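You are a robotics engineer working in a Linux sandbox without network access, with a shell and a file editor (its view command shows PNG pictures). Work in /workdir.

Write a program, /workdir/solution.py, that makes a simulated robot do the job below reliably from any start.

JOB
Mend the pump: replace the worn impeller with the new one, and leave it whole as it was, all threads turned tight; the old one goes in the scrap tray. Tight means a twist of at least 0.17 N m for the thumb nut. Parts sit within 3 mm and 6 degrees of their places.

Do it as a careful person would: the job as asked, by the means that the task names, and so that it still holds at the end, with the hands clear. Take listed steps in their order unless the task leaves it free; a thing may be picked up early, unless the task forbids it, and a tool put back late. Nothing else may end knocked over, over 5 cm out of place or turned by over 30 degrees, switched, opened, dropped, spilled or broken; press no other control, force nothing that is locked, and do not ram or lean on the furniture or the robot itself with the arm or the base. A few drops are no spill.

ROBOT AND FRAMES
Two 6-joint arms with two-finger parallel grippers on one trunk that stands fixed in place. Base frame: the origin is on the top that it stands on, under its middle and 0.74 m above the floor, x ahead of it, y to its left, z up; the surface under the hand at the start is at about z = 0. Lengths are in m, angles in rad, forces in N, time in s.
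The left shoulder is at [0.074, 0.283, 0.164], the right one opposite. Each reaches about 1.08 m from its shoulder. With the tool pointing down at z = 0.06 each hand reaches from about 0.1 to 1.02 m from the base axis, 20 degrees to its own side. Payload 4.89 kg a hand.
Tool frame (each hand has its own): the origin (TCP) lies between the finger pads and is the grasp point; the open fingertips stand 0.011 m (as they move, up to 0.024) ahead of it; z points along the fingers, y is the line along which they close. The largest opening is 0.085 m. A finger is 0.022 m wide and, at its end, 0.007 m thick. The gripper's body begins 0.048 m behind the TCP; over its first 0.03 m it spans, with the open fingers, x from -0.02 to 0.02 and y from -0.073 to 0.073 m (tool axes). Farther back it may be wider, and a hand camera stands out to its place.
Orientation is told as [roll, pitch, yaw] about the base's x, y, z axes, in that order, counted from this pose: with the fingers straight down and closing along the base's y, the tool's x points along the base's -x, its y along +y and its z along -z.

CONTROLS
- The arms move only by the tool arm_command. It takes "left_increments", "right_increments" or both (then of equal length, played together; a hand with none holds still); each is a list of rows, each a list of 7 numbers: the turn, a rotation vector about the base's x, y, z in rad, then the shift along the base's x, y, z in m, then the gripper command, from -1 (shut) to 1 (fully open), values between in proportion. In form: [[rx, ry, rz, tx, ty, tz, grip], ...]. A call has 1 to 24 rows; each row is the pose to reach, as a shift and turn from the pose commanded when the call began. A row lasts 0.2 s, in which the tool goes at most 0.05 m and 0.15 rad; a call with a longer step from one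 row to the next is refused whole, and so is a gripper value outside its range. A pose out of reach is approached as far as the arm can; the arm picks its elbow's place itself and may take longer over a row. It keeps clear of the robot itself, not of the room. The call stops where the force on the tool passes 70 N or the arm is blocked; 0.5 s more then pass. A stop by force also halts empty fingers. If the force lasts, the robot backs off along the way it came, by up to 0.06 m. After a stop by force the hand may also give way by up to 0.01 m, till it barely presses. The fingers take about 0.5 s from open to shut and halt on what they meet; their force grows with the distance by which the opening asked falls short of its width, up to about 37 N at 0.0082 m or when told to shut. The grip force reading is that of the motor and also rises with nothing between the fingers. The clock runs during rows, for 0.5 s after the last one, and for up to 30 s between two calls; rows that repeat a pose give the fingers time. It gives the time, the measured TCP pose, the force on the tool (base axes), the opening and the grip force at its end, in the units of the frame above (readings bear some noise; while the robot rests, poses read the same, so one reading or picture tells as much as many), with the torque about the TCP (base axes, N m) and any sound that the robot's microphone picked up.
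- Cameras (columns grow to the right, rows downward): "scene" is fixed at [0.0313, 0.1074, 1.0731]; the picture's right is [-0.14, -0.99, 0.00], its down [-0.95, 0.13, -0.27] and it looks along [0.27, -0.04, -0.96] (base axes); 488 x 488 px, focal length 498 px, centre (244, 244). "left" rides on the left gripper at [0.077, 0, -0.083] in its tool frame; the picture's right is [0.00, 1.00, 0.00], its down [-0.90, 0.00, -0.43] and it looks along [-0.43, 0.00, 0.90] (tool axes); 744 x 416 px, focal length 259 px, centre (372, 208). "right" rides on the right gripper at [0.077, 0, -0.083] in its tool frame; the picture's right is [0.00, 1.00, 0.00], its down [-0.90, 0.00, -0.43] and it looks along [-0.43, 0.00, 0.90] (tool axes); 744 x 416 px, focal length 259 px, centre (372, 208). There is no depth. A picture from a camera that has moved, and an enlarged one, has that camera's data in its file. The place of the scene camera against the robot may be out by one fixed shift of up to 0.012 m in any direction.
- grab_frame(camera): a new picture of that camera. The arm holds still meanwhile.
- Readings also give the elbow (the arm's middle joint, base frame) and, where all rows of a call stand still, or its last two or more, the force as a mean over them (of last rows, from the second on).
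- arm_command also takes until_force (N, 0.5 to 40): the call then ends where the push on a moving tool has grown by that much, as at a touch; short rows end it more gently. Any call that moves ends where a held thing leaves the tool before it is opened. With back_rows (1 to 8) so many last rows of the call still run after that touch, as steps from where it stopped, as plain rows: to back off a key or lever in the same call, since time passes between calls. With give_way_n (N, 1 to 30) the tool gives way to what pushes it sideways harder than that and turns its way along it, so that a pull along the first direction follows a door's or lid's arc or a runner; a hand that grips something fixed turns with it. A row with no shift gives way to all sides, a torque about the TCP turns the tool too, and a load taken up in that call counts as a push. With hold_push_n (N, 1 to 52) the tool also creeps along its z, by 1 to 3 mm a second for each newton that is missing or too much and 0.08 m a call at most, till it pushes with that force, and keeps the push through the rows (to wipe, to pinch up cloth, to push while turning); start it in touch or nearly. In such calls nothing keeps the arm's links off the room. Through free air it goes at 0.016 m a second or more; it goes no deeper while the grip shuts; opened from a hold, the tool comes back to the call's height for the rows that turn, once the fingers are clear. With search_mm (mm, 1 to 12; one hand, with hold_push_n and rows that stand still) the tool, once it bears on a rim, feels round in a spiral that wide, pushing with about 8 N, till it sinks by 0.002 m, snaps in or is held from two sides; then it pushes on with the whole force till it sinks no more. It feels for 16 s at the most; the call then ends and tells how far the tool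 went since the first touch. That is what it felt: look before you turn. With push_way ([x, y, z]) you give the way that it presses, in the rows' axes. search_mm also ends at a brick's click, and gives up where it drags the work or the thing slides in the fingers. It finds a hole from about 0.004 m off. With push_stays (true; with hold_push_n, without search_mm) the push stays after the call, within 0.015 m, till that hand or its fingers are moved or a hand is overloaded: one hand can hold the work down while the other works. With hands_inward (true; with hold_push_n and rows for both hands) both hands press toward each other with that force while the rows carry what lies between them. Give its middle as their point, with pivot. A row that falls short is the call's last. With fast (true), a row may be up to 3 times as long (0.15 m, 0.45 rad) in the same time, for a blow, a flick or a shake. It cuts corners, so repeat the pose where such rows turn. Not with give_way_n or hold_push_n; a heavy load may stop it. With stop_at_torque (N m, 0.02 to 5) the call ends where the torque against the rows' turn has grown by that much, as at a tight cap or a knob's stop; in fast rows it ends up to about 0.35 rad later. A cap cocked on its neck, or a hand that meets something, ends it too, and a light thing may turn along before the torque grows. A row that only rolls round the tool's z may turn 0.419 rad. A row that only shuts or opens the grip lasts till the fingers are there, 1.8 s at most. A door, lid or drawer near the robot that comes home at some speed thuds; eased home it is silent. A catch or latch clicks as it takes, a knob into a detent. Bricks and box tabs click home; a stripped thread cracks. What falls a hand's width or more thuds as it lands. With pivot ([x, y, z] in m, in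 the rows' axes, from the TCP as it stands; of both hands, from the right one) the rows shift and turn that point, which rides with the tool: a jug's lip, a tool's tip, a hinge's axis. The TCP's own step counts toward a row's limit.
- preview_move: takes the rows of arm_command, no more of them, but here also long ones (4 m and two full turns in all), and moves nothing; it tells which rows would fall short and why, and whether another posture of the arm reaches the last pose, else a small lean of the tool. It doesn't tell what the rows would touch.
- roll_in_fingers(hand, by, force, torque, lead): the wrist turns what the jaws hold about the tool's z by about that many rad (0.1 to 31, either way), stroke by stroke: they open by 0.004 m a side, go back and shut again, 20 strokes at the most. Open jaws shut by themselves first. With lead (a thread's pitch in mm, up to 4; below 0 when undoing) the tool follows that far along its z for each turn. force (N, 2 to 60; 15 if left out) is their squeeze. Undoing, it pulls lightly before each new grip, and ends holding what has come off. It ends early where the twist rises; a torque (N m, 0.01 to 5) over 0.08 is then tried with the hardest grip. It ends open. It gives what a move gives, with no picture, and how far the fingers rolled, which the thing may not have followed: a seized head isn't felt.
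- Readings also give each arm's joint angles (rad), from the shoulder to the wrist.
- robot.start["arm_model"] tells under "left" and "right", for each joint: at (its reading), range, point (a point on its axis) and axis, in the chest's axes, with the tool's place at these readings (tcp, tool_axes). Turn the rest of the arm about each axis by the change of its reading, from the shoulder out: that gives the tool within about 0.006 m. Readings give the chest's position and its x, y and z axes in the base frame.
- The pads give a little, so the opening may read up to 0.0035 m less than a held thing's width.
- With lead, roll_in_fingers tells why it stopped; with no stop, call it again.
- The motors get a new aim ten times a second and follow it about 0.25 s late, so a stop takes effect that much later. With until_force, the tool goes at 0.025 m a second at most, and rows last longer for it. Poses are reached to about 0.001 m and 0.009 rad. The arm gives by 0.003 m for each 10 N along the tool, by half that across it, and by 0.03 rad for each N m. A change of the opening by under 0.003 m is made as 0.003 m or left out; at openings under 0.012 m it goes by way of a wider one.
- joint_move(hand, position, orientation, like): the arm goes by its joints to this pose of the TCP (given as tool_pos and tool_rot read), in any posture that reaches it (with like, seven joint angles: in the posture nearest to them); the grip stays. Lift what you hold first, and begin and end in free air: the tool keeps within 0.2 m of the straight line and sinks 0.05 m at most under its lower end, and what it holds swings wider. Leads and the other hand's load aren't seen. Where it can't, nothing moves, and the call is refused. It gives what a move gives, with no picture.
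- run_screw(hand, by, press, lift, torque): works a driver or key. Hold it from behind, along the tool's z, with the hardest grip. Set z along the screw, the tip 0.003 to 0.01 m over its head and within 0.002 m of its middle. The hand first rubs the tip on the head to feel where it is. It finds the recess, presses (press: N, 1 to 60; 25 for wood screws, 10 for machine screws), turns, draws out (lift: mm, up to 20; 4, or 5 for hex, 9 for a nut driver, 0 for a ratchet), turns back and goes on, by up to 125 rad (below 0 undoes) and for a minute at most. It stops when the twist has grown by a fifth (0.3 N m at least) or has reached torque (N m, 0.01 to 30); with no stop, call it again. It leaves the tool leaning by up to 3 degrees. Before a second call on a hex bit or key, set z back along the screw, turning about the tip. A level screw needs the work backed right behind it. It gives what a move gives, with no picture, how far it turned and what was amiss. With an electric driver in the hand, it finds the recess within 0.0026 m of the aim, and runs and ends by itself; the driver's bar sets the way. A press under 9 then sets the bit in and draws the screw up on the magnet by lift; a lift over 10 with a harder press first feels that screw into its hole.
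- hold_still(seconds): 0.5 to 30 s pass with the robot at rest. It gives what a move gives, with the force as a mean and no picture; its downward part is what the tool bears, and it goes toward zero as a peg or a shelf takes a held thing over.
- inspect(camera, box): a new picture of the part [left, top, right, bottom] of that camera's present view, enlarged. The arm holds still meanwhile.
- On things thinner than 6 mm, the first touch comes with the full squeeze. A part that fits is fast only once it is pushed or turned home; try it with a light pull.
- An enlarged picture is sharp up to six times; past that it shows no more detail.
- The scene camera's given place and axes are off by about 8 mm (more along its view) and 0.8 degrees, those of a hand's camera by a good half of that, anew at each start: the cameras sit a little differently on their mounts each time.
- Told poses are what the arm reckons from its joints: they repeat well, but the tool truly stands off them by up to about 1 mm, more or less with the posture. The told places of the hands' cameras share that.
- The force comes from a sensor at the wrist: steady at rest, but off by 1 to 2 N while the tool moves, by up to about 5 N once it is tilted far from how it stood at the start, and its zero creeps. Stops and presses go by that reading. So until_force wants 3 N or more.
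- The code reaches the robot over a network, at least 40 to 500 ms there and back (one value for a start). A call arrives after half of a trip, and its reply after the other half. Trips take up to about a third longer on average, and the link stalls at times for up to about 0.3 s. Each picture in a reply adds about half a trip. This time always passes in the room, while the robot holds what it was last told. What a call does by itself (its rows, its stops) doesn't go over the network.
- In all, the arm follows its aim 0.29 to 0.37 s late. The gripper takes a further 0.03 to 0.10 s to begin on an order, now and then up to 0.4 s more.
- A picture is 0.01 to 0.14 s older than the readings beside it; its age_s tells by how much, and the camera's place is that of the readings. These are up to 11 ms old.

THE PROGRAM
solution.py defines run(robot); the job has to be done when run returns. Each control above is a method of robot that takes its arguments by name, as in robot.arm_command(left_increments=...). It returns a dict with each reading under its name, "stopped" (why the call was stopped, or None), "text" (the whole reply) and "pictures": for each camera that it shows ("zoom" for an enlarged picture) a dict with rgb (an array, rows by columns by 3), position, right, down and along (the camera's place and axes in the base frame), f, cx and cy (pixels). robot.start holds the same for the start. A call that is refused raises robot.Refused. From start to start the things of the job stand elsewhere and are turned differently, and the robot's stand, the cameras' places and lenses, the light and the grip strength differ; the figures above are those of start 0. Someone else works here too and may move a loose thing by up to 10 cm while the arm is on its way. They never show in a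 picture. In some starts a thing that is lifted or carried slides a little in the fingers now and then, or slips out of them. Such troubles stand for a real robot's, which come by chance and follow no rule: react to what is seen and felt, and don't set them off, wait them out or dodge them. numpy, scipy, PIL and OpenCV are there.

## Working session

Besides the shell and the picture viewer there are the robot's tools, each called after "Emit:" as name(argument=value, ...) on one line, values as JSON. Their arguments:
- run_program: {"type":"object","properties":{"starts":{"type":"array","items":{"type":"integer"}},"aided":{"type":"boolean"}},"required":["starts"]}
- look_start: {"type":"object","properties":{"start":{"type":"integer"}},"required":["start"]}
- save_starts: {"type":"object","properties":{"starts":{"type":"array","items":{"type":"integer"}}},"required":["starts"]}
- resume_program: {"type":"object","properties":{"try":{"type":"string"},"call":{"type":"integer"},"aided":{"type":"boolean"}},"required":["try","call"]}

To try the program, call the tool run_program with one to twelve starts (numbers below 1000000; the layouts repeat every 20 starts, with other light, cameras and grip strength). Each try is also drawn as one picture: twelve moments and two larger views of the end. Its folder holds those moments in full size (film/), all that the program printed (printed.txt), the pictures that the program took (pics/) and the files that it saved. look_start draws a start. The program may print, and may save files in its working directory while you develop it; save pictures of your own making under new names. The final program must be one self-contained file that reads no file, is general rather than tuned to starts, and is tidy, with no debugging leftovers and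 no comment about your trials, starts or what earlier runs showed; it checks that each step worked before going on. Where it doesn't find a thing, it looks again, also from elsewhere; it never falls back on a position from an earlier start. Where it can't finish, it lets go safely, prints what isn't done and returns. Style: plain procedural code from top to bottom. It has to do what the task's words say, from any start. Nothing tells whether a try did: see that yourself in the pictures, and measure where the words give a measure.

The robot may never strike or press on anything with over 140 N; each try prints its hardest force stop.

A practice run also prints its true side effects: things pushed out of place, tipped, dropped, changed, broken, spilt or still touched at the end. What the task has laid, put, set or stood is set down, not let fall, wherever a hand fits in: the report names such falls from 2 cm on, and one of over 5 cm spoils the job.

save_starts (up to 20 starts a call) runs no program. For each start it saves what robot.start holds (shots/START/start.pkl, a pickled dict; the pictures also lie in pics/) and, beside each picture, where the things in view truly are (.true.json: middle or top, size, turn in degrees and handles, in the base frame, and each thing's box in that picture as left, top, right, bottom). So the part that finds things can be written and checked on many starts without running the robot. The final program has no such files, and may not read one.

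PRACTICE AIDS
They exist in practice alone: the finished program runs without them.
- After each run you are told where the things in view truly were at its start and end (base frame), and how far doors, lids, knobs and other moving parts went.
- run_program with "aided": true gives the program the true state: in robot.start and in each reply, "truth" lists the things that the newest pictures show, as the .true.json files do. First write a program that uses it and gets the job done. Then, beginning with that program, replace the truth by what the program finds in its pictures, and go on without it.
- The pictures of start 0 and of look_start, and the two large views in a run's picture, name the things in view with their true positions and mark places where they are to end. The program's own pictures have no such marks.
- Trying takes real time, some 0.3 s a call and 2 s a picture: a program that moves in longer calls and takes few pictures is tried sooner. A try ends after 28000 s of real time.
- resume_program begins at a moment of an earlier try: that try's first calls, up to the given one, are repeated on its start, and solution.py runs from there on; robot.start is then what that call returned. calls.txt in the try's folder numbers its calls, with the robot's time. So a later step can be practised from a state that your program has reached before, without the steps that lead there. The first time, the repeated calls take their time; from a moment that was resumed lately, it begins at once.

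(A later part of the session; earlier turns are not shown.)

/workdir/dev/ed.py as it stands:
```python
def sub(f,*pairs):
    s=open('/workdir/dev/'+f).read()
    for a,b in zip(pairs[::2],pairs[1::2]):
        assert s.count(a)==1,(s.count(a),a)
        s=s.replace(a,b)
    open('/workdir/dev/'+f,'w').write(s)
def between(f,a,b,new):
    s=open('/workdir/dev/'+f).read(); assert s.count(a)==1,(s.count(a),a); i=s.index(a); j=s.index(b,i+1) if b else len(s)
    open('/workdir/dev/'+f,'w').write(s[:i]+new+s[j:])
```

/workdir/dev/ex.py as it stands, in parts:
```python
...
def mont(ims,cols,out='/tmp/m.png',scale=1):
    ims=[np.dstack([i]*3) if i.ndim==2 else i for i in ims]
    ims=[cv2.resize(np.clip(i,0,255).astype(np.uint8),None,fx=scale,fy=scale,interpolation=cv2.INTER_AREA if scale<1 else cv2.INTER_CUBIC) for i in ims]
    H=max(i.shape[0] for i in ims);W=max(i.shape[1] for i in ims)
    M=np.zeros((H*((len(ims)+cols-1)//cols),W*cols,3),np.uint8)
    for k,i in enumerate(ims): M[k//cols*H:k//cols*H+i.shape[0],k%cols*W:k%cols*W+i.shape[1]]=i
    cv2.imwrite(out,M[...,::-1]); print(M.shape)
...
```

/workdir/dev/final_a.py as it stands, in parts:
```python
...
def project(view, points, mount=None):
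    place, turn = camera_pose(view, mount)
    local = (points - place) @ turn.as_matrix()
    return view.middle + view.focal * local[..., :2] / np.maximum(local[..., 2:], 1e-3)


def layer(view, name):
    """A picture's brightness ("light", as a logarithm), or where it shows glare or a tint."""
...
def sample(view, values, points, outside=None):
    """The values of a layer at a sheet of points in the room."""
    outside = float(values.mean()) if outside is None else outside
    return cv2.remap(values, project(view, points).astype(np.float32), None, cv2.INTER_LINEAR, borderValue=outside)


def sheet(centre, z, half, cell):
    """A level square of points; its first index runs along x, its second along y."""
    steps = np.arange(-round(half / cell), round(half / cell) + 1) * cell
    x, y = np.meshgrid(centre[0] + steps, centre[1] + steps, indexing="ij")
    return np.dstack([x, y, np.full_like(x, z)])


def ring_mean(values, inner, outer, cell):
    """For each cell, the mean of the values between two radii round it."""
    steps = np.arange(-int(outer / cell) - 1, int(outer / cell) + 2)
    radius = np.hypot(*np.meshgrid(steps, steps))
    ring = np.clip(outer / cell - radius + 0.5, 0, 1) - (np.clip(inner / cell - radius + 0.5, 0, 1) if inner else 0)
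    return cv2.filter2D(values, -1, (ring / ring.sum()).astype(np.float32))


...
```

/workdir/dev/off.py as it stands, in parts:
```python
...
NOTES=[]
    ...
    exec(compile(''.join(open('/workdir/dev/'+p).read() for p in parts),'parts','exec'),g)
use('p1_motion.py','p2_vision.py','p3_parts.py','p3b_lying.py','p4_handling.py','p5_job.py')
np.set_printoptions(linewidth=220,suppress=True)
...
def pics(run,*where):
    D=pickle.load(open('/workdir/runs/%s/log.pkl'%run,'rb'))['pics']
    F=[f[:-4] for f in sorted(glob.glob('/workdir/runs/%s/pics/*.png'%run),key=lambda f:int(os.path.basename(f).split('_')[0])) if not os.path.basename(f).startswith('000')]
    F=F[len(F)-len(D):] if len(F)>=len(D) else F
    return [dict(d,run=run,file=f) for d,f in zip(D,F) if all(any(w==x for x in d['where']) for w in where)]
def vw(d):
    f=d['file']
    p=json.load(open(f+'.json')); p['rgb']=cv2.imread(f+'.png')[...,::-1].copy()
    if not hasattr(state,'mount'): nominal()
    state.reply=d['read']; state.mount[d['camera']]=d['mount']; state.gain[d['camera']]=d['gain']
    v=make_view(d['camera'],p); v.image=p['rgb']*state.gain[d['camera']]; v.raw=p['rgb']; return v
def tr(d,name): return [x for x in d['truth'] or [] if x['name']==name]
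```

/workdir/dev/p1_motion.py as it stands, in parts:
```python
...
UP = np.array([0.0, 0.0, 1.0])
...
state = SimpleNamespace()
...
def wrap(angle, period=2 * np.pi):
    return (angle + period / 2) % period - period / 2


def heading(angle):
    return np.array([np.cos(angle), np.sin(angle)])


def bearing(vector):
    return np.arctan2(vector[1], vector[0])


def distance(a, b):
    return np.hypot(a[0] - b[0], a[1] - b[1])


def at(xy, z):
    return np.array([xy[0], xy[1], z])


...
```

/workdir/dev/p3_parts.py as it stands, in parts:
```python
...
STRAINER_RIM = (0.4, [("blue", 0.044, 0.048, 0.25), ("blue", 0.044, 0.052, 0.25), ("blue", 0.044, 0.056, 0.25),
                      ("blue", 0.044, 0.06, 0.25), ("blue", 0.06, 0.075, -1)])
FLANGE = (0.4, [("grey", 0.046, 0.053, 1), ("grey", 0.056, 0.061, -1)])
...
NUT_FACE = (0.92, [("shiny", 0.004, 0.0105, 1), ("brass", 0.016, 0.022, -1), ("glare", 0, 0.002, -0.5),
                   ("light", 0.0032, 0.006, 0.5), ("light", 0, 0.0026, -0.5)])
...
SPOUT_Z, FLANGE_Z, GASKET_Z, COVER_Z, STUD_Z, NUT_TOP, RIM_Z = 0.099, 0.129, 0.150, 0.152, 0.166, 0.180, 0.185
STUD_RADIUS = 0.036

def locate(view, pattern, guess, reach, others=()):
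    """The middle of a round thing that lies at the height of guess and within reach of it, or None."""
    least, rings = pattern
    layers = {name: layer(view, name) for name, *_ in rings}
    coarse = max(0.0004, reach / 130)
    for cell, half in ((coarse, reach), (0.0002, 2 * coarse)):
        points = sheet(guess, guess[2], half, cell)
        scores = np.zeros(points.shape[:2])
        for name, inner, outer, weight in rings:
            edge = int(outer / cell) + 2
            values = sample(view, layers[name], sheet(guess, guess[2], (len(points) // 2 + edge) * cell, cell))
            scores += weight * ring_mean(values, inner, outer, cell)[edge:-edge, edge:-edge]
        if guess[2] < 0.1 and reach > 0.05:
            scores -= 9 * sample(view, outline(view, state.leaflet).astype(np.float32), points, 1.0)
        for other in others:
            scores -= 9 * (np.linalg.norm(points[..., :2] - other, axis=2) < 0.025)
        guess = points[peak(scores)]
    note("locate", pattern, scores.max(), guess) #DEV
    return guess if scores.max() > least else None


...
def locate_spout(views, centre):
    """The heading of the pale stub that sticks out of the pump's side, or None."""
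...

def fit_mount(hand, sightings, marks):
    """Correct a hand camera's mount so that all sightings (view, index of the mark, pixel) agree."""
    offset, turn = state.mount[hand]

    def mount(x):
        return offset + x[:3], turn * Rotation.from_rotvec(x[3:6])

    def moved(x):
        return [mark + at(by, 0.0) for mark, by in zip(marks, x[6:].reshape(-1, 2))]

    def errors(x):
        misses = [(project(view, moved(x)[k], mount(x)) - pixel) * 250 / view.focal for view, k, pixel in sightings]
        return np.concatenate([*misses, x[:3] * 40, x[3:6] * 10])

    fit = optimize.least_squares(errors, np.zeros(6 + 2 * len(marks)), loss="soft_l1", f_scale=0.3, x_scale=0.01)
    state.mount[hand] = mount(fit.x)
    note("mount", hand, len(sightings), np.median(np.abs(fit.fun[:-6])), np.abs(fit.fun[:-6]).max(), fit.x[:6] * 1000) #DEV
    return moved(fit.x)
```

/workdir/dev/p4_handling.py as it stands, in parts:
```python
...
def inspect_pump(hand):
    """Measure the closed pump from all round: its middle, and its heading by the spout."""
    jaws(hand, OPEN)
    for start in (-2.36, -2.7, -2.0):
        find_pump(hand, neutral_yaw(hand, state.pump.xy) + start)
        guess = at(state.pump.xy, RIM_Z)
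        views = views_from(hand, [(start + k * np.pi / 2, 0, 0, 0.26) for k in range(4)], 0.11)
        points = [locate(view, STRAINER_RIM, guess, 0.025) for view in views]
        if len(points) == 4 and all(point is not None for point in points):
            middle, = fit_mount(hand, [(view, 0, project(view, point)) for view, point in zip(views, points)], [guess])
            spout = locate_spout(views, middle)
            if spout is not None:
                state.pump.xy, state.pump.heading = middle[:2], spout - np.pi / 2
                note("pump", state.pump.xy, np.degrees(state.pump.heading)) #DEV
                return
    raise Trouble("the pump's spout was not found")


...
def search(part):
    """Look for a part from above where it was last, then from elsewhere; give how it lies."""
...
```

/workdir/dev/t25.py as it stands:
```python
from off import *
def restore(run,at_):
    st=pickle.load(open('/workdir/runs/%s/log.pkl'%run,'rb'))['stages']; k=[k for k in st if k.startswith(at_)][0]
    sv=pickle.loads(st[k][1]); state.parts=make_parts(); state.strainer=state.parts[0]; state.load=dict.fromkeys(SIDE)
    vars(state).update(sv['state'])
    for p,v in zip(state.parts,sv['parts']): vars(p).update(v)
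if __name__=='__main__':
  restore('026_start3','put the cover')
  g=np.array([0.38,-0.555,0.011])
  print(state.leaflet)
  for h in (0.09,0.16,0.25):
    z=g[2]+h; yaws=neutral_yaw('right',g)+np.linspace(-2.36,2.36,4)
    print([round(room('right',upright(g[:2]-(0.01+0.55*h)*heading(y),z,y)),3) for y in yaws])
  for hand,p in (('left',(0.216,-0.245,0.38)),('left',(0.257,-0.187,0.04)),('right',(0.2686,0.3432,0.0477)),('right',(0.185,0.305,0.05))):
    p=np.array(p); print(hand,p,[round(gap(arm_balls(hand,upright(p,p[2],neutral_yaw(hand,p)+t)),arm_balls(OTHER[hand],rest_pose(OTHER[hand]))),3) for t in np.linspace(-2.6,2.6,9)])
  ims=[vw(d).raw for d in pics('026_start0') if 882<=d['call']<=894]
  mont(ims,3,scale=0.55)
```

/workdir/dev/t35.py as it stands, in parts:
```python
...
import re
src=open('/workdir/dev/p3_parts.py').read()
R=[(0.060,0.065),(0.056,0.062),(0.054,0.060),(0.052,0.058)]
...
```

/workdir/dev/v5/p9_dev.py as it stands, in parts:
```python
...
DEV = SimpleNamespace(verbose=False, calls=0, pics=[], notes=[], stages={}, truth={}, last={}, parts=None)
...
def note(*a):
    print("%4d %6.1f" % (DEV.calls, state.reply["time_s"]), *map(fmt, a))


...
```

```bash
cd /workdir/runs/034_start135; grep -v "^  File\|^    \|Traceback" notes.txt | cut -c1-170 | head -50; cd /workdir/dev; cat > t39.py <<'E'
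from t25 import *
D=pics('034_start135','inspect_pump','views_from')
print(len(D))
V=[vw(d) for d in D[:4]]
mont([v.raw for v in V]+[layer(v,'grey')*255 for v in V],4,scale=0.5)
E
python3 t39.py
```

```text
Trouble plan: ['tighten the second', 'lift off the cover', 'undo the first nut']
   0    0.0 ===== find the things
   8   15.1       TRUE roof cooler pump (0.177 0.059 0.083) -45 0
   8   15.1       TRUE new impeller (0.21 0.294 0.021) -46 0
   8   15.1       TRUE pump cover (0.173 0.054 0.159) -45 0
   8   15.1       TRUE thumb nut (0.147 0.08 0.167) -45 0
   8   15.1       TRUE thumb nut (0.198 0.029 0.167) -45 0
   8   15.1       TRUE pump strainer (0.173 0.054 0.167) -45 0
   8   15.1       TRUE scrap (0.312 -0.224 0.004) -119 None
  31   47.0 ===== take off the strainer
  36   57.3 locate STRAINER_RIM 0.5759 [0.168  0.0528 0.185 ]
  39   60.5       TRUE teapot crown (0.1 -0.24 0.018) -84 0
  39   60.5       TRUE scrap tray (0.312 -0.224 0.011) -119 0
  39   60.5       TRUE pump leaflet (0.565 0.079 0.133) -90 0
  39   60.5       TRUE spares board (0.304 0.394 0.01) -93 0
  51   72.4 locate STRAINER_RIM 0.3692 [0.1616 0.0586 0.185 ]
  51   72.4 locate STRAINER_RIM 0.3904 [0.1668 0.044  0.185 ]
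  51   72.4 locate STRAINER_RIM 0.3633 [0.1714 0.0496 0.185 ]
  51   72.4 locate STRAINER_RIM 0.3506 [0.1754 0.064  0.185 ]
  57   83.8 locate STRAINER_RIM 0.5883 [0.167  0.0552 0.185 ]
  72   99.0 locate STRAINER_RIM 0.3661 [0.1636 0.0616 0.185 ]
  72   99.0 locate STRAINER_RIM 0.398 [0.1634 0.0468 0.185 ]
  72   99.0 locate STRAINER_RIM 0.3604 [0.1702 0.0504 0.185 ]
  72   99.0 locate STRAINER_RIM 0.3477 [0.1788 0.0624 0.185 ]
  78  110.3 locate STRAINER_RIM 0.6034 [0.1676 0.052  0.185 ]
  93  125.3 locate STRAINER_RIM 0.3737 [0.1612 0.055  0.185 ]
  93  125.3 locate STRAINER_RIM 0.3893 [0.166  0.0502 0.185 ]
  93  125.3 locate STRAINER_RIM 0.3606 [0.1726 0.0504 0.185 ]
  93  125.3 locate STRAINER_RIM 0.356 [0.172  0.0642 0.185 ]
<run_path>.Trouble: the pump's spout was not found
Trouble: the pump's spout was not found.
 104  149.2 locate STRAINER_RIM 0.5889 [0.1672 0.0536 0.185 ]
 119  164.3 locate STRAINER_RIM 0.3633 [0.1616 0.0582 0.185 ]
 119  164.3 locate STRAINER_RIM 0.39 [0.166  0.0442 0.185 ]
 119  164.3 locate STRAINER_RIM 0.3641 [0.171 0.05  0.185]
 119  164.3 locate STRAINER_RIM 0.3497 [0.1752 0.0644 0.185 ]
 125  175.1 locate STRAINER_RIM 0.5866 [0.167  0.0558 0.185 ]
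 140  190.1 locate STRAINER_RIM 0.367 [0.1634 0.0618 0.185 ]
 140  190.1 locate STRAINER_RIM 0.3982 [0.1636 0.0464 0.185 ]
 140  190.1 locate STRAINER_RIM 0.3538 [0.1698 0.0506 0.185 ]
 140  190.1 locate STRAINER_RIM 0.3484 [0.1762 0.0526 0.185 ]
 146  200.7 locate STRAINER_RIM 0.6041 [0.1674 0.0522 0.185 ]
 161  215.8 locate STRAINER_RIM 0.3686 [0.1606 0.0544 0.185 ]
 161  215.8 locate STRAINER_RIM 0.3864 [0.1696 0.0428 0.185 ]
 161  215.8 locate STRAINER_RIM 0.3587 [0.1722 0.05   0.185 ]
 161  215.8 locate STRAINER_RIM 0.3502 [0.172  0.0644 0.185 ]
<run_path>.Trouble: the pump's spout was not found
Trouble: the pump's spout was not found.
 172  239.2 locate STRAINER_RIM 0.5938 [0.167  0.0538 0.185 ]
 187  254.3 locate STRAINER_RIM 0.3687 [0.162  0.0582 0.185 ]
60
(416, 1488, 3)
```

View /tmp/m.png

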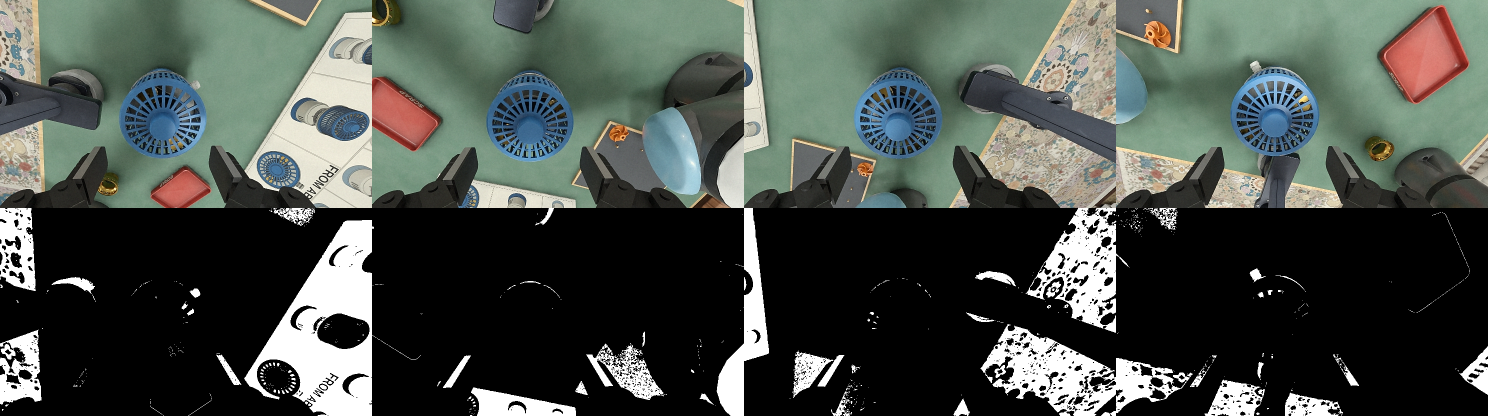

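```bash
cd /workdir/dev; cat > t40.py <<'E'
from t25 import *
D=pics('034_start135','inspect_pump','views_from')[:4]+pics('034_start137','inspect_pump','views_from')[:4]
ims=[]
for d in D:
    v=vw(d); T=tr(d,'pump strainer')[0]['centre']; g=at(T,RIM_Z)
    NOTES.clear(); locate(v,STRAINER_RIM,g,0.025); c=NOTES[-1][3]
    b=sample(v,layer(v,'blue'),sheet(c,RIM_Z,0.08,0.0005)); ims.append(b*255)
    r=np.hypot(*np.meshgrid(*[np.arange(-160,161)*0.0005]*2))
    print(d['run'],round(NOTES[-1][2],2),c-g,' '.join('%.2f'%b[(r>a)&(r<a+0.002)].mean() for a in np.arange(0.038,0.066,0.002)))
mont(ims,4)
E
python3 t40.py; python3 - <<'E'
import glob,re,collections,numpy as np
S=collections.defaultdict(lambda:collections.defaultdict(list))
for f in glob.glob('/workdir/runs/0[23]*_start*/notes.txt'):
    run=f.split('/')[-2]
    if int(run[:3])<27: continue
    for l in open(f):
        m=re.search(r'locate ([A-Z_]+) (\S+)',l)
        if m: S[m[1]][run].append(float(m[2]))
for k,v in S.items():
    med=sorted((round(float(np.median(x)),2),r[4:]) for r,x in v.items())
    print(k,'median of run medians',med[len(med)//2][0],'lowest',med[:5])
E
grep -h " mount " /workdir/runs/034_start13[457]/notes.txt | head
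```

```text
034_start135 0.37 [-0.0114  0.0046  0.    ] 0.70 0.71 0.62 0.62 0.57 0.39 0.15 0.01 0.00 0.00 0.00 0.00 0.00 0.00 0.00
034_start135 0.39 [-0.0062 -0.01    0.    ] 0.73 0.70 0.63 0.64 0.59 0.40 0.17 0.04 0.00 0.00 0.00 0.00 0.00 0.00 0.00
034_start135 0.36 [-0.0016 -0.0044  0.    ] 0.70 0.61 0.52 0.54 0.51 0.43 0.26 0.04 0.03 0.00 0.00 0.00 0.00 0.00 0.00
034_start135 0.35 [0.0024 0.01   0.    ] 0.66 0.69 0.57 0.61 0.55 0.37 0.08 0.00 0.00 0.00 0.00 0.00 0.00 0.00 0.00
034_start137 0.77 [-0.0046  0.0022  0.    ] 0.51 0.48 0.49 0.84 1.00 1.00 0.99 0.41 0.16 0.09 0.02 0.05 0.01 0.00 0.00
034_start137 0.79 [-0.0028 -0.0036  0.    ] 0.52 0.49 0.51 0.92 1.00 1.00 1.00 0.38 0.16 0.11 0.03 0.05 0.03 0.00 0.00
034_start137 0.77 [ 0.0028 -0.0022  0.    ] 0.50 0.48 0.47 0.81 1.00 1.00 0.99 0.37 0.12 0.05 0.03 0.01 0.00 0.00 0.00
034_start137 0.77 [0.001  0.0036 0.    ] 0.47 0.45 0.44 0.80 1.00 1.00 0.99 0.42 0.13 0.02 0.01 0.00 0.00 0.00 0.00
(642, 1284, 3)
STRAINER_RIM median of run medians 0.73 lowest [(0.37, 'start135'), (0.5, 'start124'), (0.62, 'start88'), (0.63, 'start45'), (0.65, 'start75')]
BARE_MAT median of run medians 1.0 lowest [(1.0, 'start0'), (1.0, 'start120'), (1.0, 'start122'), (1.0, 'start123'), (1.0, 'start124')]
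FLANGE median of run medians 0.89 lowest [(0.82, 'start97'), (0.83, 'start124'), (0.86, 'start66'), (0.87, 'start137'), (0.87, 'start46')]
NUT_FACE median of run medians 1.88 lowest [(1.65, 'start124'), (1.69, 'start120'), (1.7, 'start137'), (1.71, 'start53'), (1.72, 'start129')]
GASKET median of run medians 0.48 lowest [(0.33, 'start66'), (0.35, 'start80'), (0.36, 'start98'), (0.37, 'start127'), (0.37, 'start133')]
POST median of run medians 0.2 lowest [(0.16, 'start66'), (0.17, 'start133'), (0.17, 'start91'), (0.18, 'start3'), (0.18, 'start71')]
TRAY median of run medians 0.82 lowest [(0.77, 'start3'), (0.77, 'start61'), (0.77, 'start66'), (0.77, 'start83'), (0.77, 'start88')]
IN_TRAY median of run medians 1.92 lowest [(1.85, 'start0'), (1.88, 'start128'), (1.88, 'start62'), (1.88, 'start83'), (1.88, 'start88')]
COVER_PLATE median of run medians 0.89 lowest [(0.35, 'start56'), (0.4, 'start47'), (0.77, 'start0'), (0.86, 'start62'), (0.87, 'start94')]
STUD median of run medians 0.71 lowest [(0.37, 'start91'), (0.4, 'start61'), (0.45, 'start122'), (0.46, 'start71'), (0.48, 'start98')]
IMPELLER_DISC median of run medians 0.91 lowest [(0.52, 'start128'), (0.8, 'start97'), (0.83, 'start61'), (0.85, 'start47'), (0.85, 'start53')]
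HUB_FACE median of run medians 0.59 lowest [(-0.99, 'start49'), (0.4, 'start128'), (0.48, 'start47'), (0.54, 'start75'), (0.56, 'start92')]
  51   62.9 mount right 4 0.2055 2.51 [ 1.0297  0.1671  1.0425  6.4746 -6.0291  2.2431]
  75   97.1 mount left 4 0.209 0.64 [-2.7751 -3.0329 -2.1109 -2.9028 -2.6527  5.1754]
 158  209.8 mount left 20 0.1556 0.5405 [  2.0793   0.2379  -5.3387   4.2785  -0.4074 -10.2013]
 196  259.4 mount right 20 0.1561 0.7726 [ 0.347   0.257   5.3055 -6.5252  0.8938 -5.5639]
  51   60.0 mount right 4 0.09681 0.234 [-0.6913  2.073  -2.6202 -4.7827  5.7687  4.3859]
 137  172.3 mount left 20 0.1434 0.4719 [-0.3042  0.9906 -1.7651 11.0477 -4.0342 -3.5799]
 175  220.0 mount right 20 0.08712 0.3343 [-3.0308  0.3937  2.2807  9.6871 -3.2578 -4.9318]
```

View /tmp/m.png

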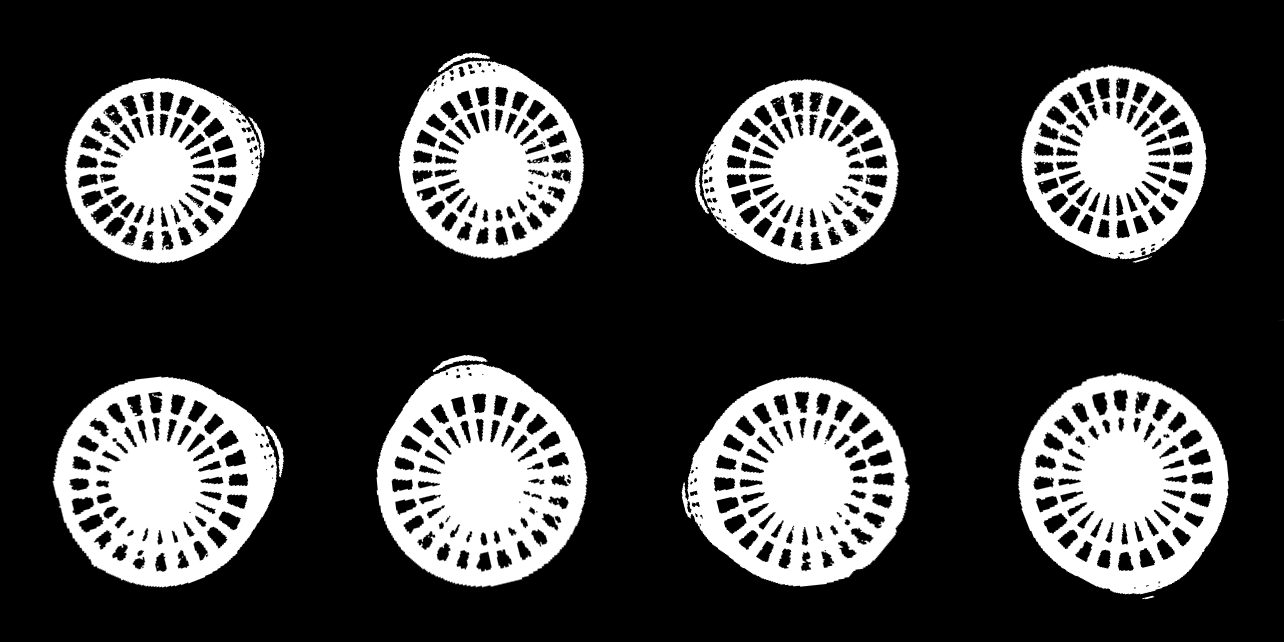

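```bash
cd /workdir/dev; python3 - <<'E'
from ed import *
sub('p3_parts.py',
'''def locate(view, pattern, guess, reach, others=()):
    """The middle of a round thing that lies at the height of guess and within reach of it, or None."""
    least, rings = pattern
    layers =''','''def best_match(view, rings, guess, reach, others=()):
    """The best score of these rings at the height of guess and within reach of it, and where their middle then is."""
    layers =''',
'''    note("locate", pattern, scores.max(), guess) #DEV
    return guess if scores.max() > least else None
''','''    return scores.max(), guess


def locate(view, pattern, guess, reach, others=()):
    """The middle of a round thing that lies at the height of guess and within reach of it, or None."""
    least, rings = pattern
    score, middle = best_match(view, rings, guess, reach, others)
    note("locate", pattern, score, middle) #DEV
    return middle if score > least else None
''',
'''def fit_mount(hand, sightings, marks):''','''def fit_height(hand, views, guess):
    """Correct how far back a hand camera sits, by how large the strainer's rim looks from straight above."""
    rings = [("blue", 0.045, 0.052, 1), ("blue", 0.052, 0.056, -0.5), ("blue", 0.041, 0.045, -0.5)]
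    errors = np.linspace(-0.03, 0.03, 31)
    scores = [np.mean([best_match(view, rings, guess + error * UP, 0.03)[0] for view in views]) for error in errors]
    note("height", hand, max(scores), errors[np.argmax(scores)]) #DEV
    if max(scores) > 0.4:
        offset, turn = state.mount[hand]
        state.mount[hand] = offset + errors[np.argmax(scores)] * UP, turn


def fit_mount(hand, sightings, marks):''')
E
cat > t41.py <<'E'
from t25 import *
from multiprocessing import Pool
def ev(run):
    D=pics(run,'inspect_pump','views_from')[:4]
    if len(D)<4: return
    h=D[0]['camera']; V=[vw(d) for d in D]; T=tr(D[0],'pump strainer')[0]; g=at(T['centre'],RIM_Z)
    L=[d for d in pics(run) if d['camera']==h]; z_cal=L[-1]['mount'][0][2]-D[0]['mount'][0][2]
    t=time.time(); NOTES.clear(); fit_height(h,V,g); n=NOTES[-1]; t=time.time()-t
    P=[locate(v,STRAINER_RIM,g,0.025) for v in V]; sc=[x[2] for x in NOTES if x[0]=='locate']
    m,=fit_mount(h,[(v,0,project(v,p)) for v,p in zip(V,P)],[g]); sp=locate_spout(V,m)
    return '%s score %.2f dz %.3f cal %.4f  rim %.2f  centre err %.4f spout %.2f err %.1f  t %.1f'%(run,n[2],n[3],z_cal,min(sc),distance(m,g),NOTES[-1][1],wrap(np.radians(NOTES[-1][2]-90-T['yaw']))*57.3,t)
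runs=[os.path.basename(r) for r in sorted(glob.glob('/workdir/runs/03[124]_start*'))]
with Pool(2) as p:
    for r in p.imap(ev,runs): print(r,flush=True)
E
time python3 t41.py
```

```text
031_start60 score 0.60 dz 0.004 cal 0.0040  rim 0.76  centre err 0.0001 spout 0.67 err 0.0  t 48.6
031_start61 score 0.62 dz 0.000 cal 0.0021  rim 0.73  centre err 0.0005 spout 0.56 err -0.5  t 49.8
031_start62 score 0.64 dz 0.004 cal 0.0042  rim 0.73  centre err 0.0005 spout 0.64 err 1.5  t 48.9
031_start63 score 0.60 dz -0.006 cal -0.0076  rim 0.72  centre err 0.0008 spout 0.64 err 0.5  t 48.2
031_start66 score 0.62 dz 0.010 cal 0.0096  rim 0.68  centre err 0.0004 spout 0.62 err 0.5  t 48.6
031_start67 score 0.64 dz 0.014 cal 0.0130  rim 0.72  centre err 0.0006 spout 0.60 err 0.5  t 48.1
031_start68 score 0.62 dz -0.002 cal -0.0020  rim 0.74  centre err 0.0007 spout 0.63 err 0.5  t 50.9
031_start69 score 0.64 dz -0.004 cal -0.0036  rim 0.74  centre err 0.0005 spout 0.59 err 0.0  t 49.4
031_start71 score 0.58 dz -0.002 cal -0.0029  rim 0.77  centre err 0.0003 spout 0.61 err 0.5  t 51.1
031_start73 score 0.62 dz -0.004 cal -0.0042  rim 0.75  centre err 0.0003 spout 0.65 err -0.5  t 51.8
031_start75 score 0.62 dz -0.012 cal -0.0121  rim 0.73  centre err 0.0007 spout 0.67 err -1.0  t 47.4
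031_start76 score 0.63 dz -0.004 cal -0.0052  rim 0.69  centre err 0.0006 spout 0.62 err 0.5  t 47.6
032_start80 score 0.59 dz 0.006 cal 0.0048  rim 0.77  centre err 0.0003 spout 0.67 err 0.0  t 46.5
032_start83 score 0.55 dz -0.006 cal -0.0075  rim 0.76  centre err 0.0003 spout 0.65 err 1.0  t 45.9
032_start84 score 0.62 dz -0.004 cal -0.0043  rim 0.74  centre err 0.0002 spout 0.58 err -0.5  t 45.2
032_start85 score 0.60 dz -0.008 cal -0.0068  rim 0.68  centre err 0.0004 spout 0.62 err 0.0  t 45.6
032_start88 score 0.61 dz 0.004 cal 0.0051  rim 0.75  centre err 0.0007 spout 0.66 err -0.5  t 44.5
032_start89 score 0.60 dz 0.004 cal 0.0032  rim 0.76  centre err 0.0011 spout 0.58 err -0.5  t 43.3
032_start91 score 0.61 dz -0.004 cal -0.0049  rim 0.75  centre err 0.0008 spout 0.59 err 1.0  t 44.7
032_start92 score 0.61 dz -0.002 cal -0.0010  rim 0.74  centre err 0.0001 spout 0.64 err -1.5  t 45.3
032_start94 score 0.62 dz 0.004 cal 0.0037  rim 0.73  centre err 0.0004 spout 0.65 err 0.0  t 38.4
032_start97 score 0.63 dz 0.006 cal 0.0054  rim 0.74  centre err 0.0009 spout 0.57 err 0.5  t 38.0
Still running in the background as job /tmp/bash_jobs.1000/8951af833ce0 (pid 11118).
```

```bash
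kill -- -$(cat /tmp/bash_jobs.1000/8951af833ce0/pid) 2>/dev/null; cd /workdir/dev; python3 - <<'E'
from ed import *
sub('p3_parts.py',
'''def best_match(view, rings, guess, reach, others=()):
    """The best score of these rings at the height of guess and within reach of it, and where their middle then is."""
    layers =''','''def locate(view, pattern, guess, reach, others=()):
    """The middle of a round thing that lies at the height of guess and within reach of it, or None."""
    least, rings = pattern
    layers =''',
'''    return scores.max(), guess


def locate(view, pattern, guess, reach, others=()):
    """The middle of a round thing that lies at the height of guess and within reach of it, or None."""
    least, rings = pattern
    score, middle = best_match(view, rings, guess, reach, others)
    note("locate", pattern, score, middle) #DEV
    return middle if score > least else None
''','''    note("locate", pattern, scores.max(), guess) #DEV
    return guess if scores.max() > least else None
''')
between('p3_parts.py','def fit_height(','def fit_mount(','''def fit_height(hand, views, guess):
    """Correct how far back a hand camera sits, by how large the strainer's rim looks from straight above."""
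    cell, errors = 0.001, np.linspace(-0.036, 0.036, 37)
    scores = np.zeros(len(errors))
    for view in views:
        blue = layer(view, "blue")
        for k, error in enumerate(errors):
            top = sample(view, blue, sheet(guess, guess[2] + error, 0.09, cell))
            scores[k] += (ring_mean(top, 0.045, 0.052, cell) - ring_mean(top, 0.041, 0.056, cell)).max() / len(views)
    note("height", hand, scores.max(), errors[np.argmax(scores)]) #DEV
    if scores.max() > 0.2:
        offset, turn = state.mount[hand]
        state.mount[hand] = offset + errors[np.argmax(scores)] * UP, turn


''')
sub('p4_handling.py',
'''        points = [locate(view, STRAINER_RIM, guess, 0.025) for view in views]
''','''        fit_height(hand, views, guess)
        points = [locate(view, STRAINER_RIM, guess, 0.025) for view in views]
''')
E
time OMP_NUM_THREADS=1 OPENBLAS_NUM_THREADS=1 timeout 550 python3 t41.py
```

```text
031_start60 score 0.32 dz 0.004 cal 0.0040  rim 0.76  centre err 0.0001 spout 0.67 err 0.0  t 1.0
031_start61 score 0.33 dz 0.000 cal 0.0021  rim 0.73  centre err 0.0005 spout 0.56 err -0.5  t 0.9
031_start62 score 0.34 dz 0.004 cal 0.0042  rim 0.73  centre err 0.0005 spout 0.64 err 1.5  t 1.0
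031_start63 score 0.32 dz -0.006 cal -0.0076  rim 0.72  centre err 0.0008 spout 0.64 err 0.5  t 1.0
031_start66 score 0.33 dz 0.010 cal 0.0096  rim 0.68  centre err 0.0004 spout 0.62 err 0.5  t 0.9
031_start67 score 0.34 dz 0.014 cal 0.0130  rim 0.72  centre err 0.0006 spout 0.60 err 0.5  t 0.9
031_start68 score 0.33 dz 0.000 cal -0.0020  rim 0.74  centre err 0.0008 spout 0.64 err 0.0  t 1.0
031_start69 score 0.33 dz -0.004 cal -0.0036  rim 0.74  centre err 0.0005 spout 0.59 err 0.0  t 0.9
031_start71 score 0.31 dz -0.002 cal -0.0029  rim 0.77  centre err 0.0003 spout 0.61 err 0.5  t 0.9
031_start73 score 0.33 dz -0.004 cal -0.0042  rim 0.75  centre err 0.0003 spout 0.65 err -0.5  t 1.0
031_start75 score 0.33 dz -0.012 cal -0.0121  rim 0.73  centre err 0.0007 spout 0.67 err -1.0  t 1.2
031_start76 score 0.33 dz -0.004 cal -0.0052  rim 0.69  centre err 0.0006 spout 0.62 err 0.5  t 0.9
032_start80 score 0.32 dz 0.006 cal 0.0048  rim 0.77  centre err 0.0003 spout 0.67 err 0.0  t 0.9
032_start83 score 0.30 dz -0.006 cal -0.0075  rim 0.76  centre err 0.0003 spout 0.65 err 1.0  t 0.9
032_start84 score 0.33 dz -0.004 cal -0.0043  rim 0.74  centre err 0.0002 spout 0.58 err -0.5  t 0.9
032_start85 score 0.32 dz -0.006 cal -0.0068  rim 0.68  centre err 0.0004 spout 0.63 err 0.0  t 1.0
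032_start88 score 0.32 dz 0.006 cal 0.0051  rim 0.75  centre err 0.0006 spout 0.66 err 0.0  t 0.9
032_start89 score 0.32 dz 0.004 cal 0.0032  rim 0.76  centre err 0.0011 spout 0.58 err -0.5  t 1.0
032_start91 score 0.33 dz -0.004 cal -0.0049  rim 0.75  centre err 0.0008 spout 0.59 err 1.0  t 1.0
032_start92 score 0.32 dz 0.000 cal -0.0010  rim 0.75  centre err 0.0002 spout 0.65 err -1.5  t 1.0
032_start94 score 0.33 dz 0.006 cal 0.0037  rim 0.74  centre err 0.0003 spout 0.66 err -0.5  t 0.9
032_start97 score 0.34 dz 0.006 cal 0.0054  rim 0.74  centre err 0.0009 spout 0.57 err 0.5  t 1.0
032_start98 score 0.33 dz 0.000 cal -0.0014  rim 0.75  centre err 0.0004 spout 0.65 err 0.5  t 0.9
032_start99 score 0.32 dz -0.004 cal -0.0055  rim 0.74  centre err 0.0001 spout 0.63 err -1.0  t 0.9
034_start120 score 0.31 dz -0.008 cal -0.0094  rim 0.63  centre err 0.0012 spout 0.62 err 1.5  t 1.2
034_start122 score 0.33 dz 0.006 cal 0.0050  rim 0.75  centre err 0.0006 spout 0.65 err 0.0  t 1.0
034_start123 score 0.33 dz 0.000 cal -0.0001  rim 0.74  centre err 0.0009 spout 0.55 err 1.5  t 0.9
034_start124 score 0.34 dz -0.002 cal -0.0022  rim 0.73  centre err 0.0004 spout 0.55 err -0.5  t 1.0
034_start127 score 0.32 dz -0.002 cal -0.0025  rim 0.74  centre err 0.0008 spout 0.64 err 0.5  t 0.9
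034_start128 score 0.33 dz 0.008 cal 0.0081  rim 0.74  centre err 0.0012 spout 0.63 err 0.0  t 0.9
034_start129 score 0.33 dz 0.002 cal 0.0009  rim 0.74  centre err 0.0008 spout 0.55 err 0.0  t 0.9
034_start131 score 0.34 dz 0.004 cal 0.0020  rim 0.73  centre err 0.0005 spout 0.56 err 0.0  t 0.9
034_start133 score 0.33 dz 0.004 cal 0.0018  rim 0.74  centre err 0.0005 spout 0.62 err 0.5  t 0.9
034_start134 score 0.33 dz 0.008 cal 0.0063  rim 0.74  centre err 0.0001 spout 0.68 err 0.0  t 0.9
034_start135 score 0.34 dz -0.018 cal 0.0000  rim 0.73  centre err 0.0008 spout 0.67 err 0.5  t 0.9
034_start137 score 0.32 dz 0.002 cal -0.0003  rim 0.76  centre err 0.0010 spout 0.61 err 0.0  t 0.9
real	0m56.987s
user	1m47.283s
sys	0m4.605s
```

```bash
cd /workdir/dev; grep "STRAINER_RIM\| mount \|=====" ../runs/034_start124/notes.txt | head -20; cat > t42.py <<'E'
from t25 import *
from multiprocessing import Pool
def ev(run):
    rng=np.random.default_rng(int(run.split('start')[1])); out=[]
    A=pics(run); C=pics(run,'calibrate')
    h=C[0]['camera']; C=[d for d in C if d['camera']==h]
    F=[d for d in C if 'find_pump' in d['where']][:1]; D=[d for d in C if 'views_from' in d['where']][:10]
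    good=[d for d in A if d['camera']==h][-1]['mount']
    N=[at(x['centre'],NUT_TOP) for x in max([tr(d,'thumb nut') for d in D],key=len)]
    mid=(N[0]+N[1])/2; hd=bearing(N[0]-N[1]); restore(run,'measure the')
    f=vw(F[0]); V=[vw(d) for d in D]
    for dz in (-0.022,0.022):
        a=rng.uniform(0,6.3); b=rng.uniform(0,6.3)
        bad=(good[0]+at(0.009*heading(a),dz),good[1]*Rotation.from_rotvec(at(0.018*heading(b),0.01)))
        res=[]
        for reach in (0.018,0.028):
            state.mount[h]=bad; NOTES.clear()
            p=locate(f,FLANGE,at(mid,FLANGE_Z),0.03); fs=NOTES[-1][2]; p=NOTES[-1][3]
            marks=[at(p[:2]+s*STUD_RADIUS*heading(hd+0.04),NUT_TOP) for s in (1,-1)]; S=[]
            for v in V:
                for k,m in enumerate(marks):
                    q=locate(v,NUT_FACE,m,reach)
                    if q is not None: S.append((v,k,project(v,q)))
            if len(S)<10: res.append('few %d'%len(S)); continue
            x,y=fit_mount(h,S,marks)
            res.append('n %d span %.4f centre %.4f mount %.4f'%(len(S),distance(x,y),distance((x+y)/2,mid),np.linalg.norm(state.mount[h][0]-good[0])))
        out.append('%s dz %+.3f flange %.2f off %.3f | %s'%(run,dz,fs,distance(p,mid),' | '.join(res)))
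    return '\n'.join(out)
runs=[os.path.basename(r) for r in sorted(glob.glob('/workdir/runs/032_start*'))]
with Pool(2) as p:
    for r in p.imap(ev,runs): print(r,flush=True)
E
time OMP_NUM_THREADS=1 OPENBLAS_NUM_THREADS=1 timeout 550 python3 t42.py
```

```text
   0    0.0 ===== find the things
  31   49.0 ===== take off the strainer
  36   60.1 locate STRAINER_RIM 0.7657 [0.1998 0.0866 0.185 ]
  51   76.5 locate STRAINER_RIM 0.7534 [0.1998 0.087  0.185 ]
  51   76.5 locate STRAINER_RIM 0.7604 [0.1936 0.086  0.185 ]
  51   76.5 locate STRAINER_RIM 0.7325 [0.1946 0.0798 0.185 ]
  51   76.5 locate STRAINER_RIM 0.7433 [0.2008 0.0808 0.185 ]
  51   76.5 mount right 4 0.003848 0.01252 [-1.5782 -2.2718 -0.6611 -4.921  -6.5922 -0.2315]
  60  101.1 locate STRAINER_RIM 0.6048 [0.1966 0.0866 0.185 ]
  75  117.2 locate STRAINER_RIM 0.4229 [0.2006 0.086  0.185 ]
  75  117.2 locate STRAINER_RIM 0.4302 [0.1946 0.0874 0.185 ]
  75  117.2 locate STRAINER_RIM 0.4003 [0.1908 0.0772 0.185 ]
  75  117.2 locate STRAINER_RIM 0.3987 [0.2    0.0798 0.185 ]
  81  128.6 locate STRAINER_RIM 0.6035 [0.1972 0.087  0.185 ]
  96  144.9 locate STRAINER_RIM 0.4046 [0.2018 0.0848 0.185 ]
  96  144.9 locate STRAINER_RIM 0.4267 [0.1958 0.088  0.185 ]
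  96  144.9 locate STRAINER_RIM 0.4094 [0.1892 0.0794 0.185 ]
  96  144.9 locate STRAINER_RIM 0.4019 [0.198  0.0794 0.185 ]
  96  144.9 mount left 4 0.7797 4.768 [-1.8861  2.0678 -1.7177 -9.2528  6.3717 -0.3217]
 102  157.1 locate STRAINER_RIM 0.6455 [0.1928 0.0812 0.185 ]
032_start80 dz -0.022 flange 0.49 off 0.009 | n 18 span 0.0723 centre 0.0002 mount 0.0004 | n 20 span 0.0724 centre 0.0002 mount 0.0002
032_start80 dz +0.022 flange 0.62 off 0.008 | n 14 span 0.0712 centre 0.0005 mount 0.0018 | n 19 span 0.0721 centre 0.0002 mount 0.0008
032_start83 dz -0.022 flange 0.57 off 0.011 | n 18 span 0.0719 centre 0.0004 mount 0.0009 | n 20 span 0.0720 centre 0.0004 mount 0.0002
032_start83 dz +0.022 flange 0.67 off 0.006 | n 20 span 0.0720 centre 0.0002 mount 0.0009 | n 20 span 0.0720 centre 0.0002 mount 0.0009
032_start84 dz -0.022 flange 0.49 off 0.010 | n 17 span 0.0724 centre 0.0010 mount 0.0017 | n 20 span 0.0719 centre 0.0008 mount 0.0002
032_start84 dz +0.022 flange 0.53 off 0.015 | n 11 span 0.0711 centre 0.0009 mount 0.0009 | n 19 span 0.0718 centre 0.0007 mount 0.0005
032_start85 dz -0.022 flange 0.49 off 0.002 | n 20 span 0.0719 centre 0.0009 mount 0.0004 | n 20 span 0.0719 centre 0.0009 mount 0.0004
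032_start85 dz +0.022 flange 0.67 off 0.013 | n 20 span 0.0716 centre 0.0010 mount 0.0005 | n 20 span 0.0717 centre 0.0010 mount 0.0008
032_start88 dz -0.022 flange 0.51 off 0.006 | n 20 span 0.0723 centre 0.0009 mount 0.0002 | n 20 span 0.0723 centre 0.0009 mount 0.0002
032_start88 dz +0.022 flange 0.66 off 0.015 | n 13 span 0.0720 centre 0.0010 mount 0.0003 | n 20 span 0.0721 centre 0.0010 mount 0.0004
032_start89 dz -0.022 flange 0.51 off 0.014 | n 10 span 0.0731 centre 0.0018 mount 0.0032 | n 18 span 0.0719 centre 0.0002 mount 0.0005
032_start89 dz +0.022 flange 0.61 off 0.011 | n 13 span 0.0717 centre 0.0003 mount 0.0003 | n 20 span 0.0719 centre 0.0002 mount 0.0008
032_start91 dz -0.022 flange 0.60 off 0.007 | n 20 span 0.0723 centre 0.0002 mount 0.0004 | n 20 span 0.0723 centre 0.0003 mount 0.0003
032_start91 dz +0.022 flange 0.66 off 0.007 | n 15 span 0.0719 centre 0.0003 mount 0.0010 | n 19 span 0.0720 centre 0.0003 mount 0.0009
032_start92 dz -0.022 flange 0.55 off 0.006 | n 20 span 0.0721 centre 0.0004 mount 0.0012 | n 20 span 0.0720 centre 0.0004 mount 0.0003
032_start92 dz +0.022 flange 0.64 off 0.012 | n 16 span 0.0719 centre 0.0003 mount 0.0005 | n 20 span 0.0717 centre 0.0004 mount 0.0005
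032_start94 dz -0.022 flange 0.50 off 0.005 | n 20 span 0.0719 centre 0.0009 mount 0.0006 | n 20 span 0.0719 centre 0.0008 mount 0.0004
032_start94 dz +0.022 flange 0.55 off 0.009 | n 14 span 0.0725 centre 0.0009 mount 0.0009 | n 20 span 0.0719 centre 0.0009 mount 0.0007
032_start97 dz -0.022 flange 0.48 off 0.015 | few 9 | n 19 span 0.0724 centre 0.0007 mount 0.0009
032_start97 dz +0.022 flange 0.58 off 0.005 | n 20 span 0.0724 centre 0.0005 mount 0.0007 | n 20 span 0.0724 centre 0.0005 mount 0.0007
032_start98 dz -0.022 flange 0.48 off 0.012 | n 19 span 0.0724 centre 0.0005 mount 0.0010 | n 20 span 0.0724 centre 0.0004 mount 0.0004
032_start98 dz +0.022 flange 0.61 off 0.016 | few 8 | n 17 span 0.0722 centre 0.0004 mount 0.0013
032_start99 dz -0.022 flange 0.42 off 0.023 | few 7 | n 12 span 0.0727 centre 0.0004 mount 0.0012
032_start99 dz +0.022 flange 0.55 off 0.004 | n 20 span 0.0719 centre 0.0002 mount 0.0007 | n 20 span 0.0719 centre 0.0002 mount 0.0007
real	0m57.047s
user	1m50.575s
sys	0m1.543s
```

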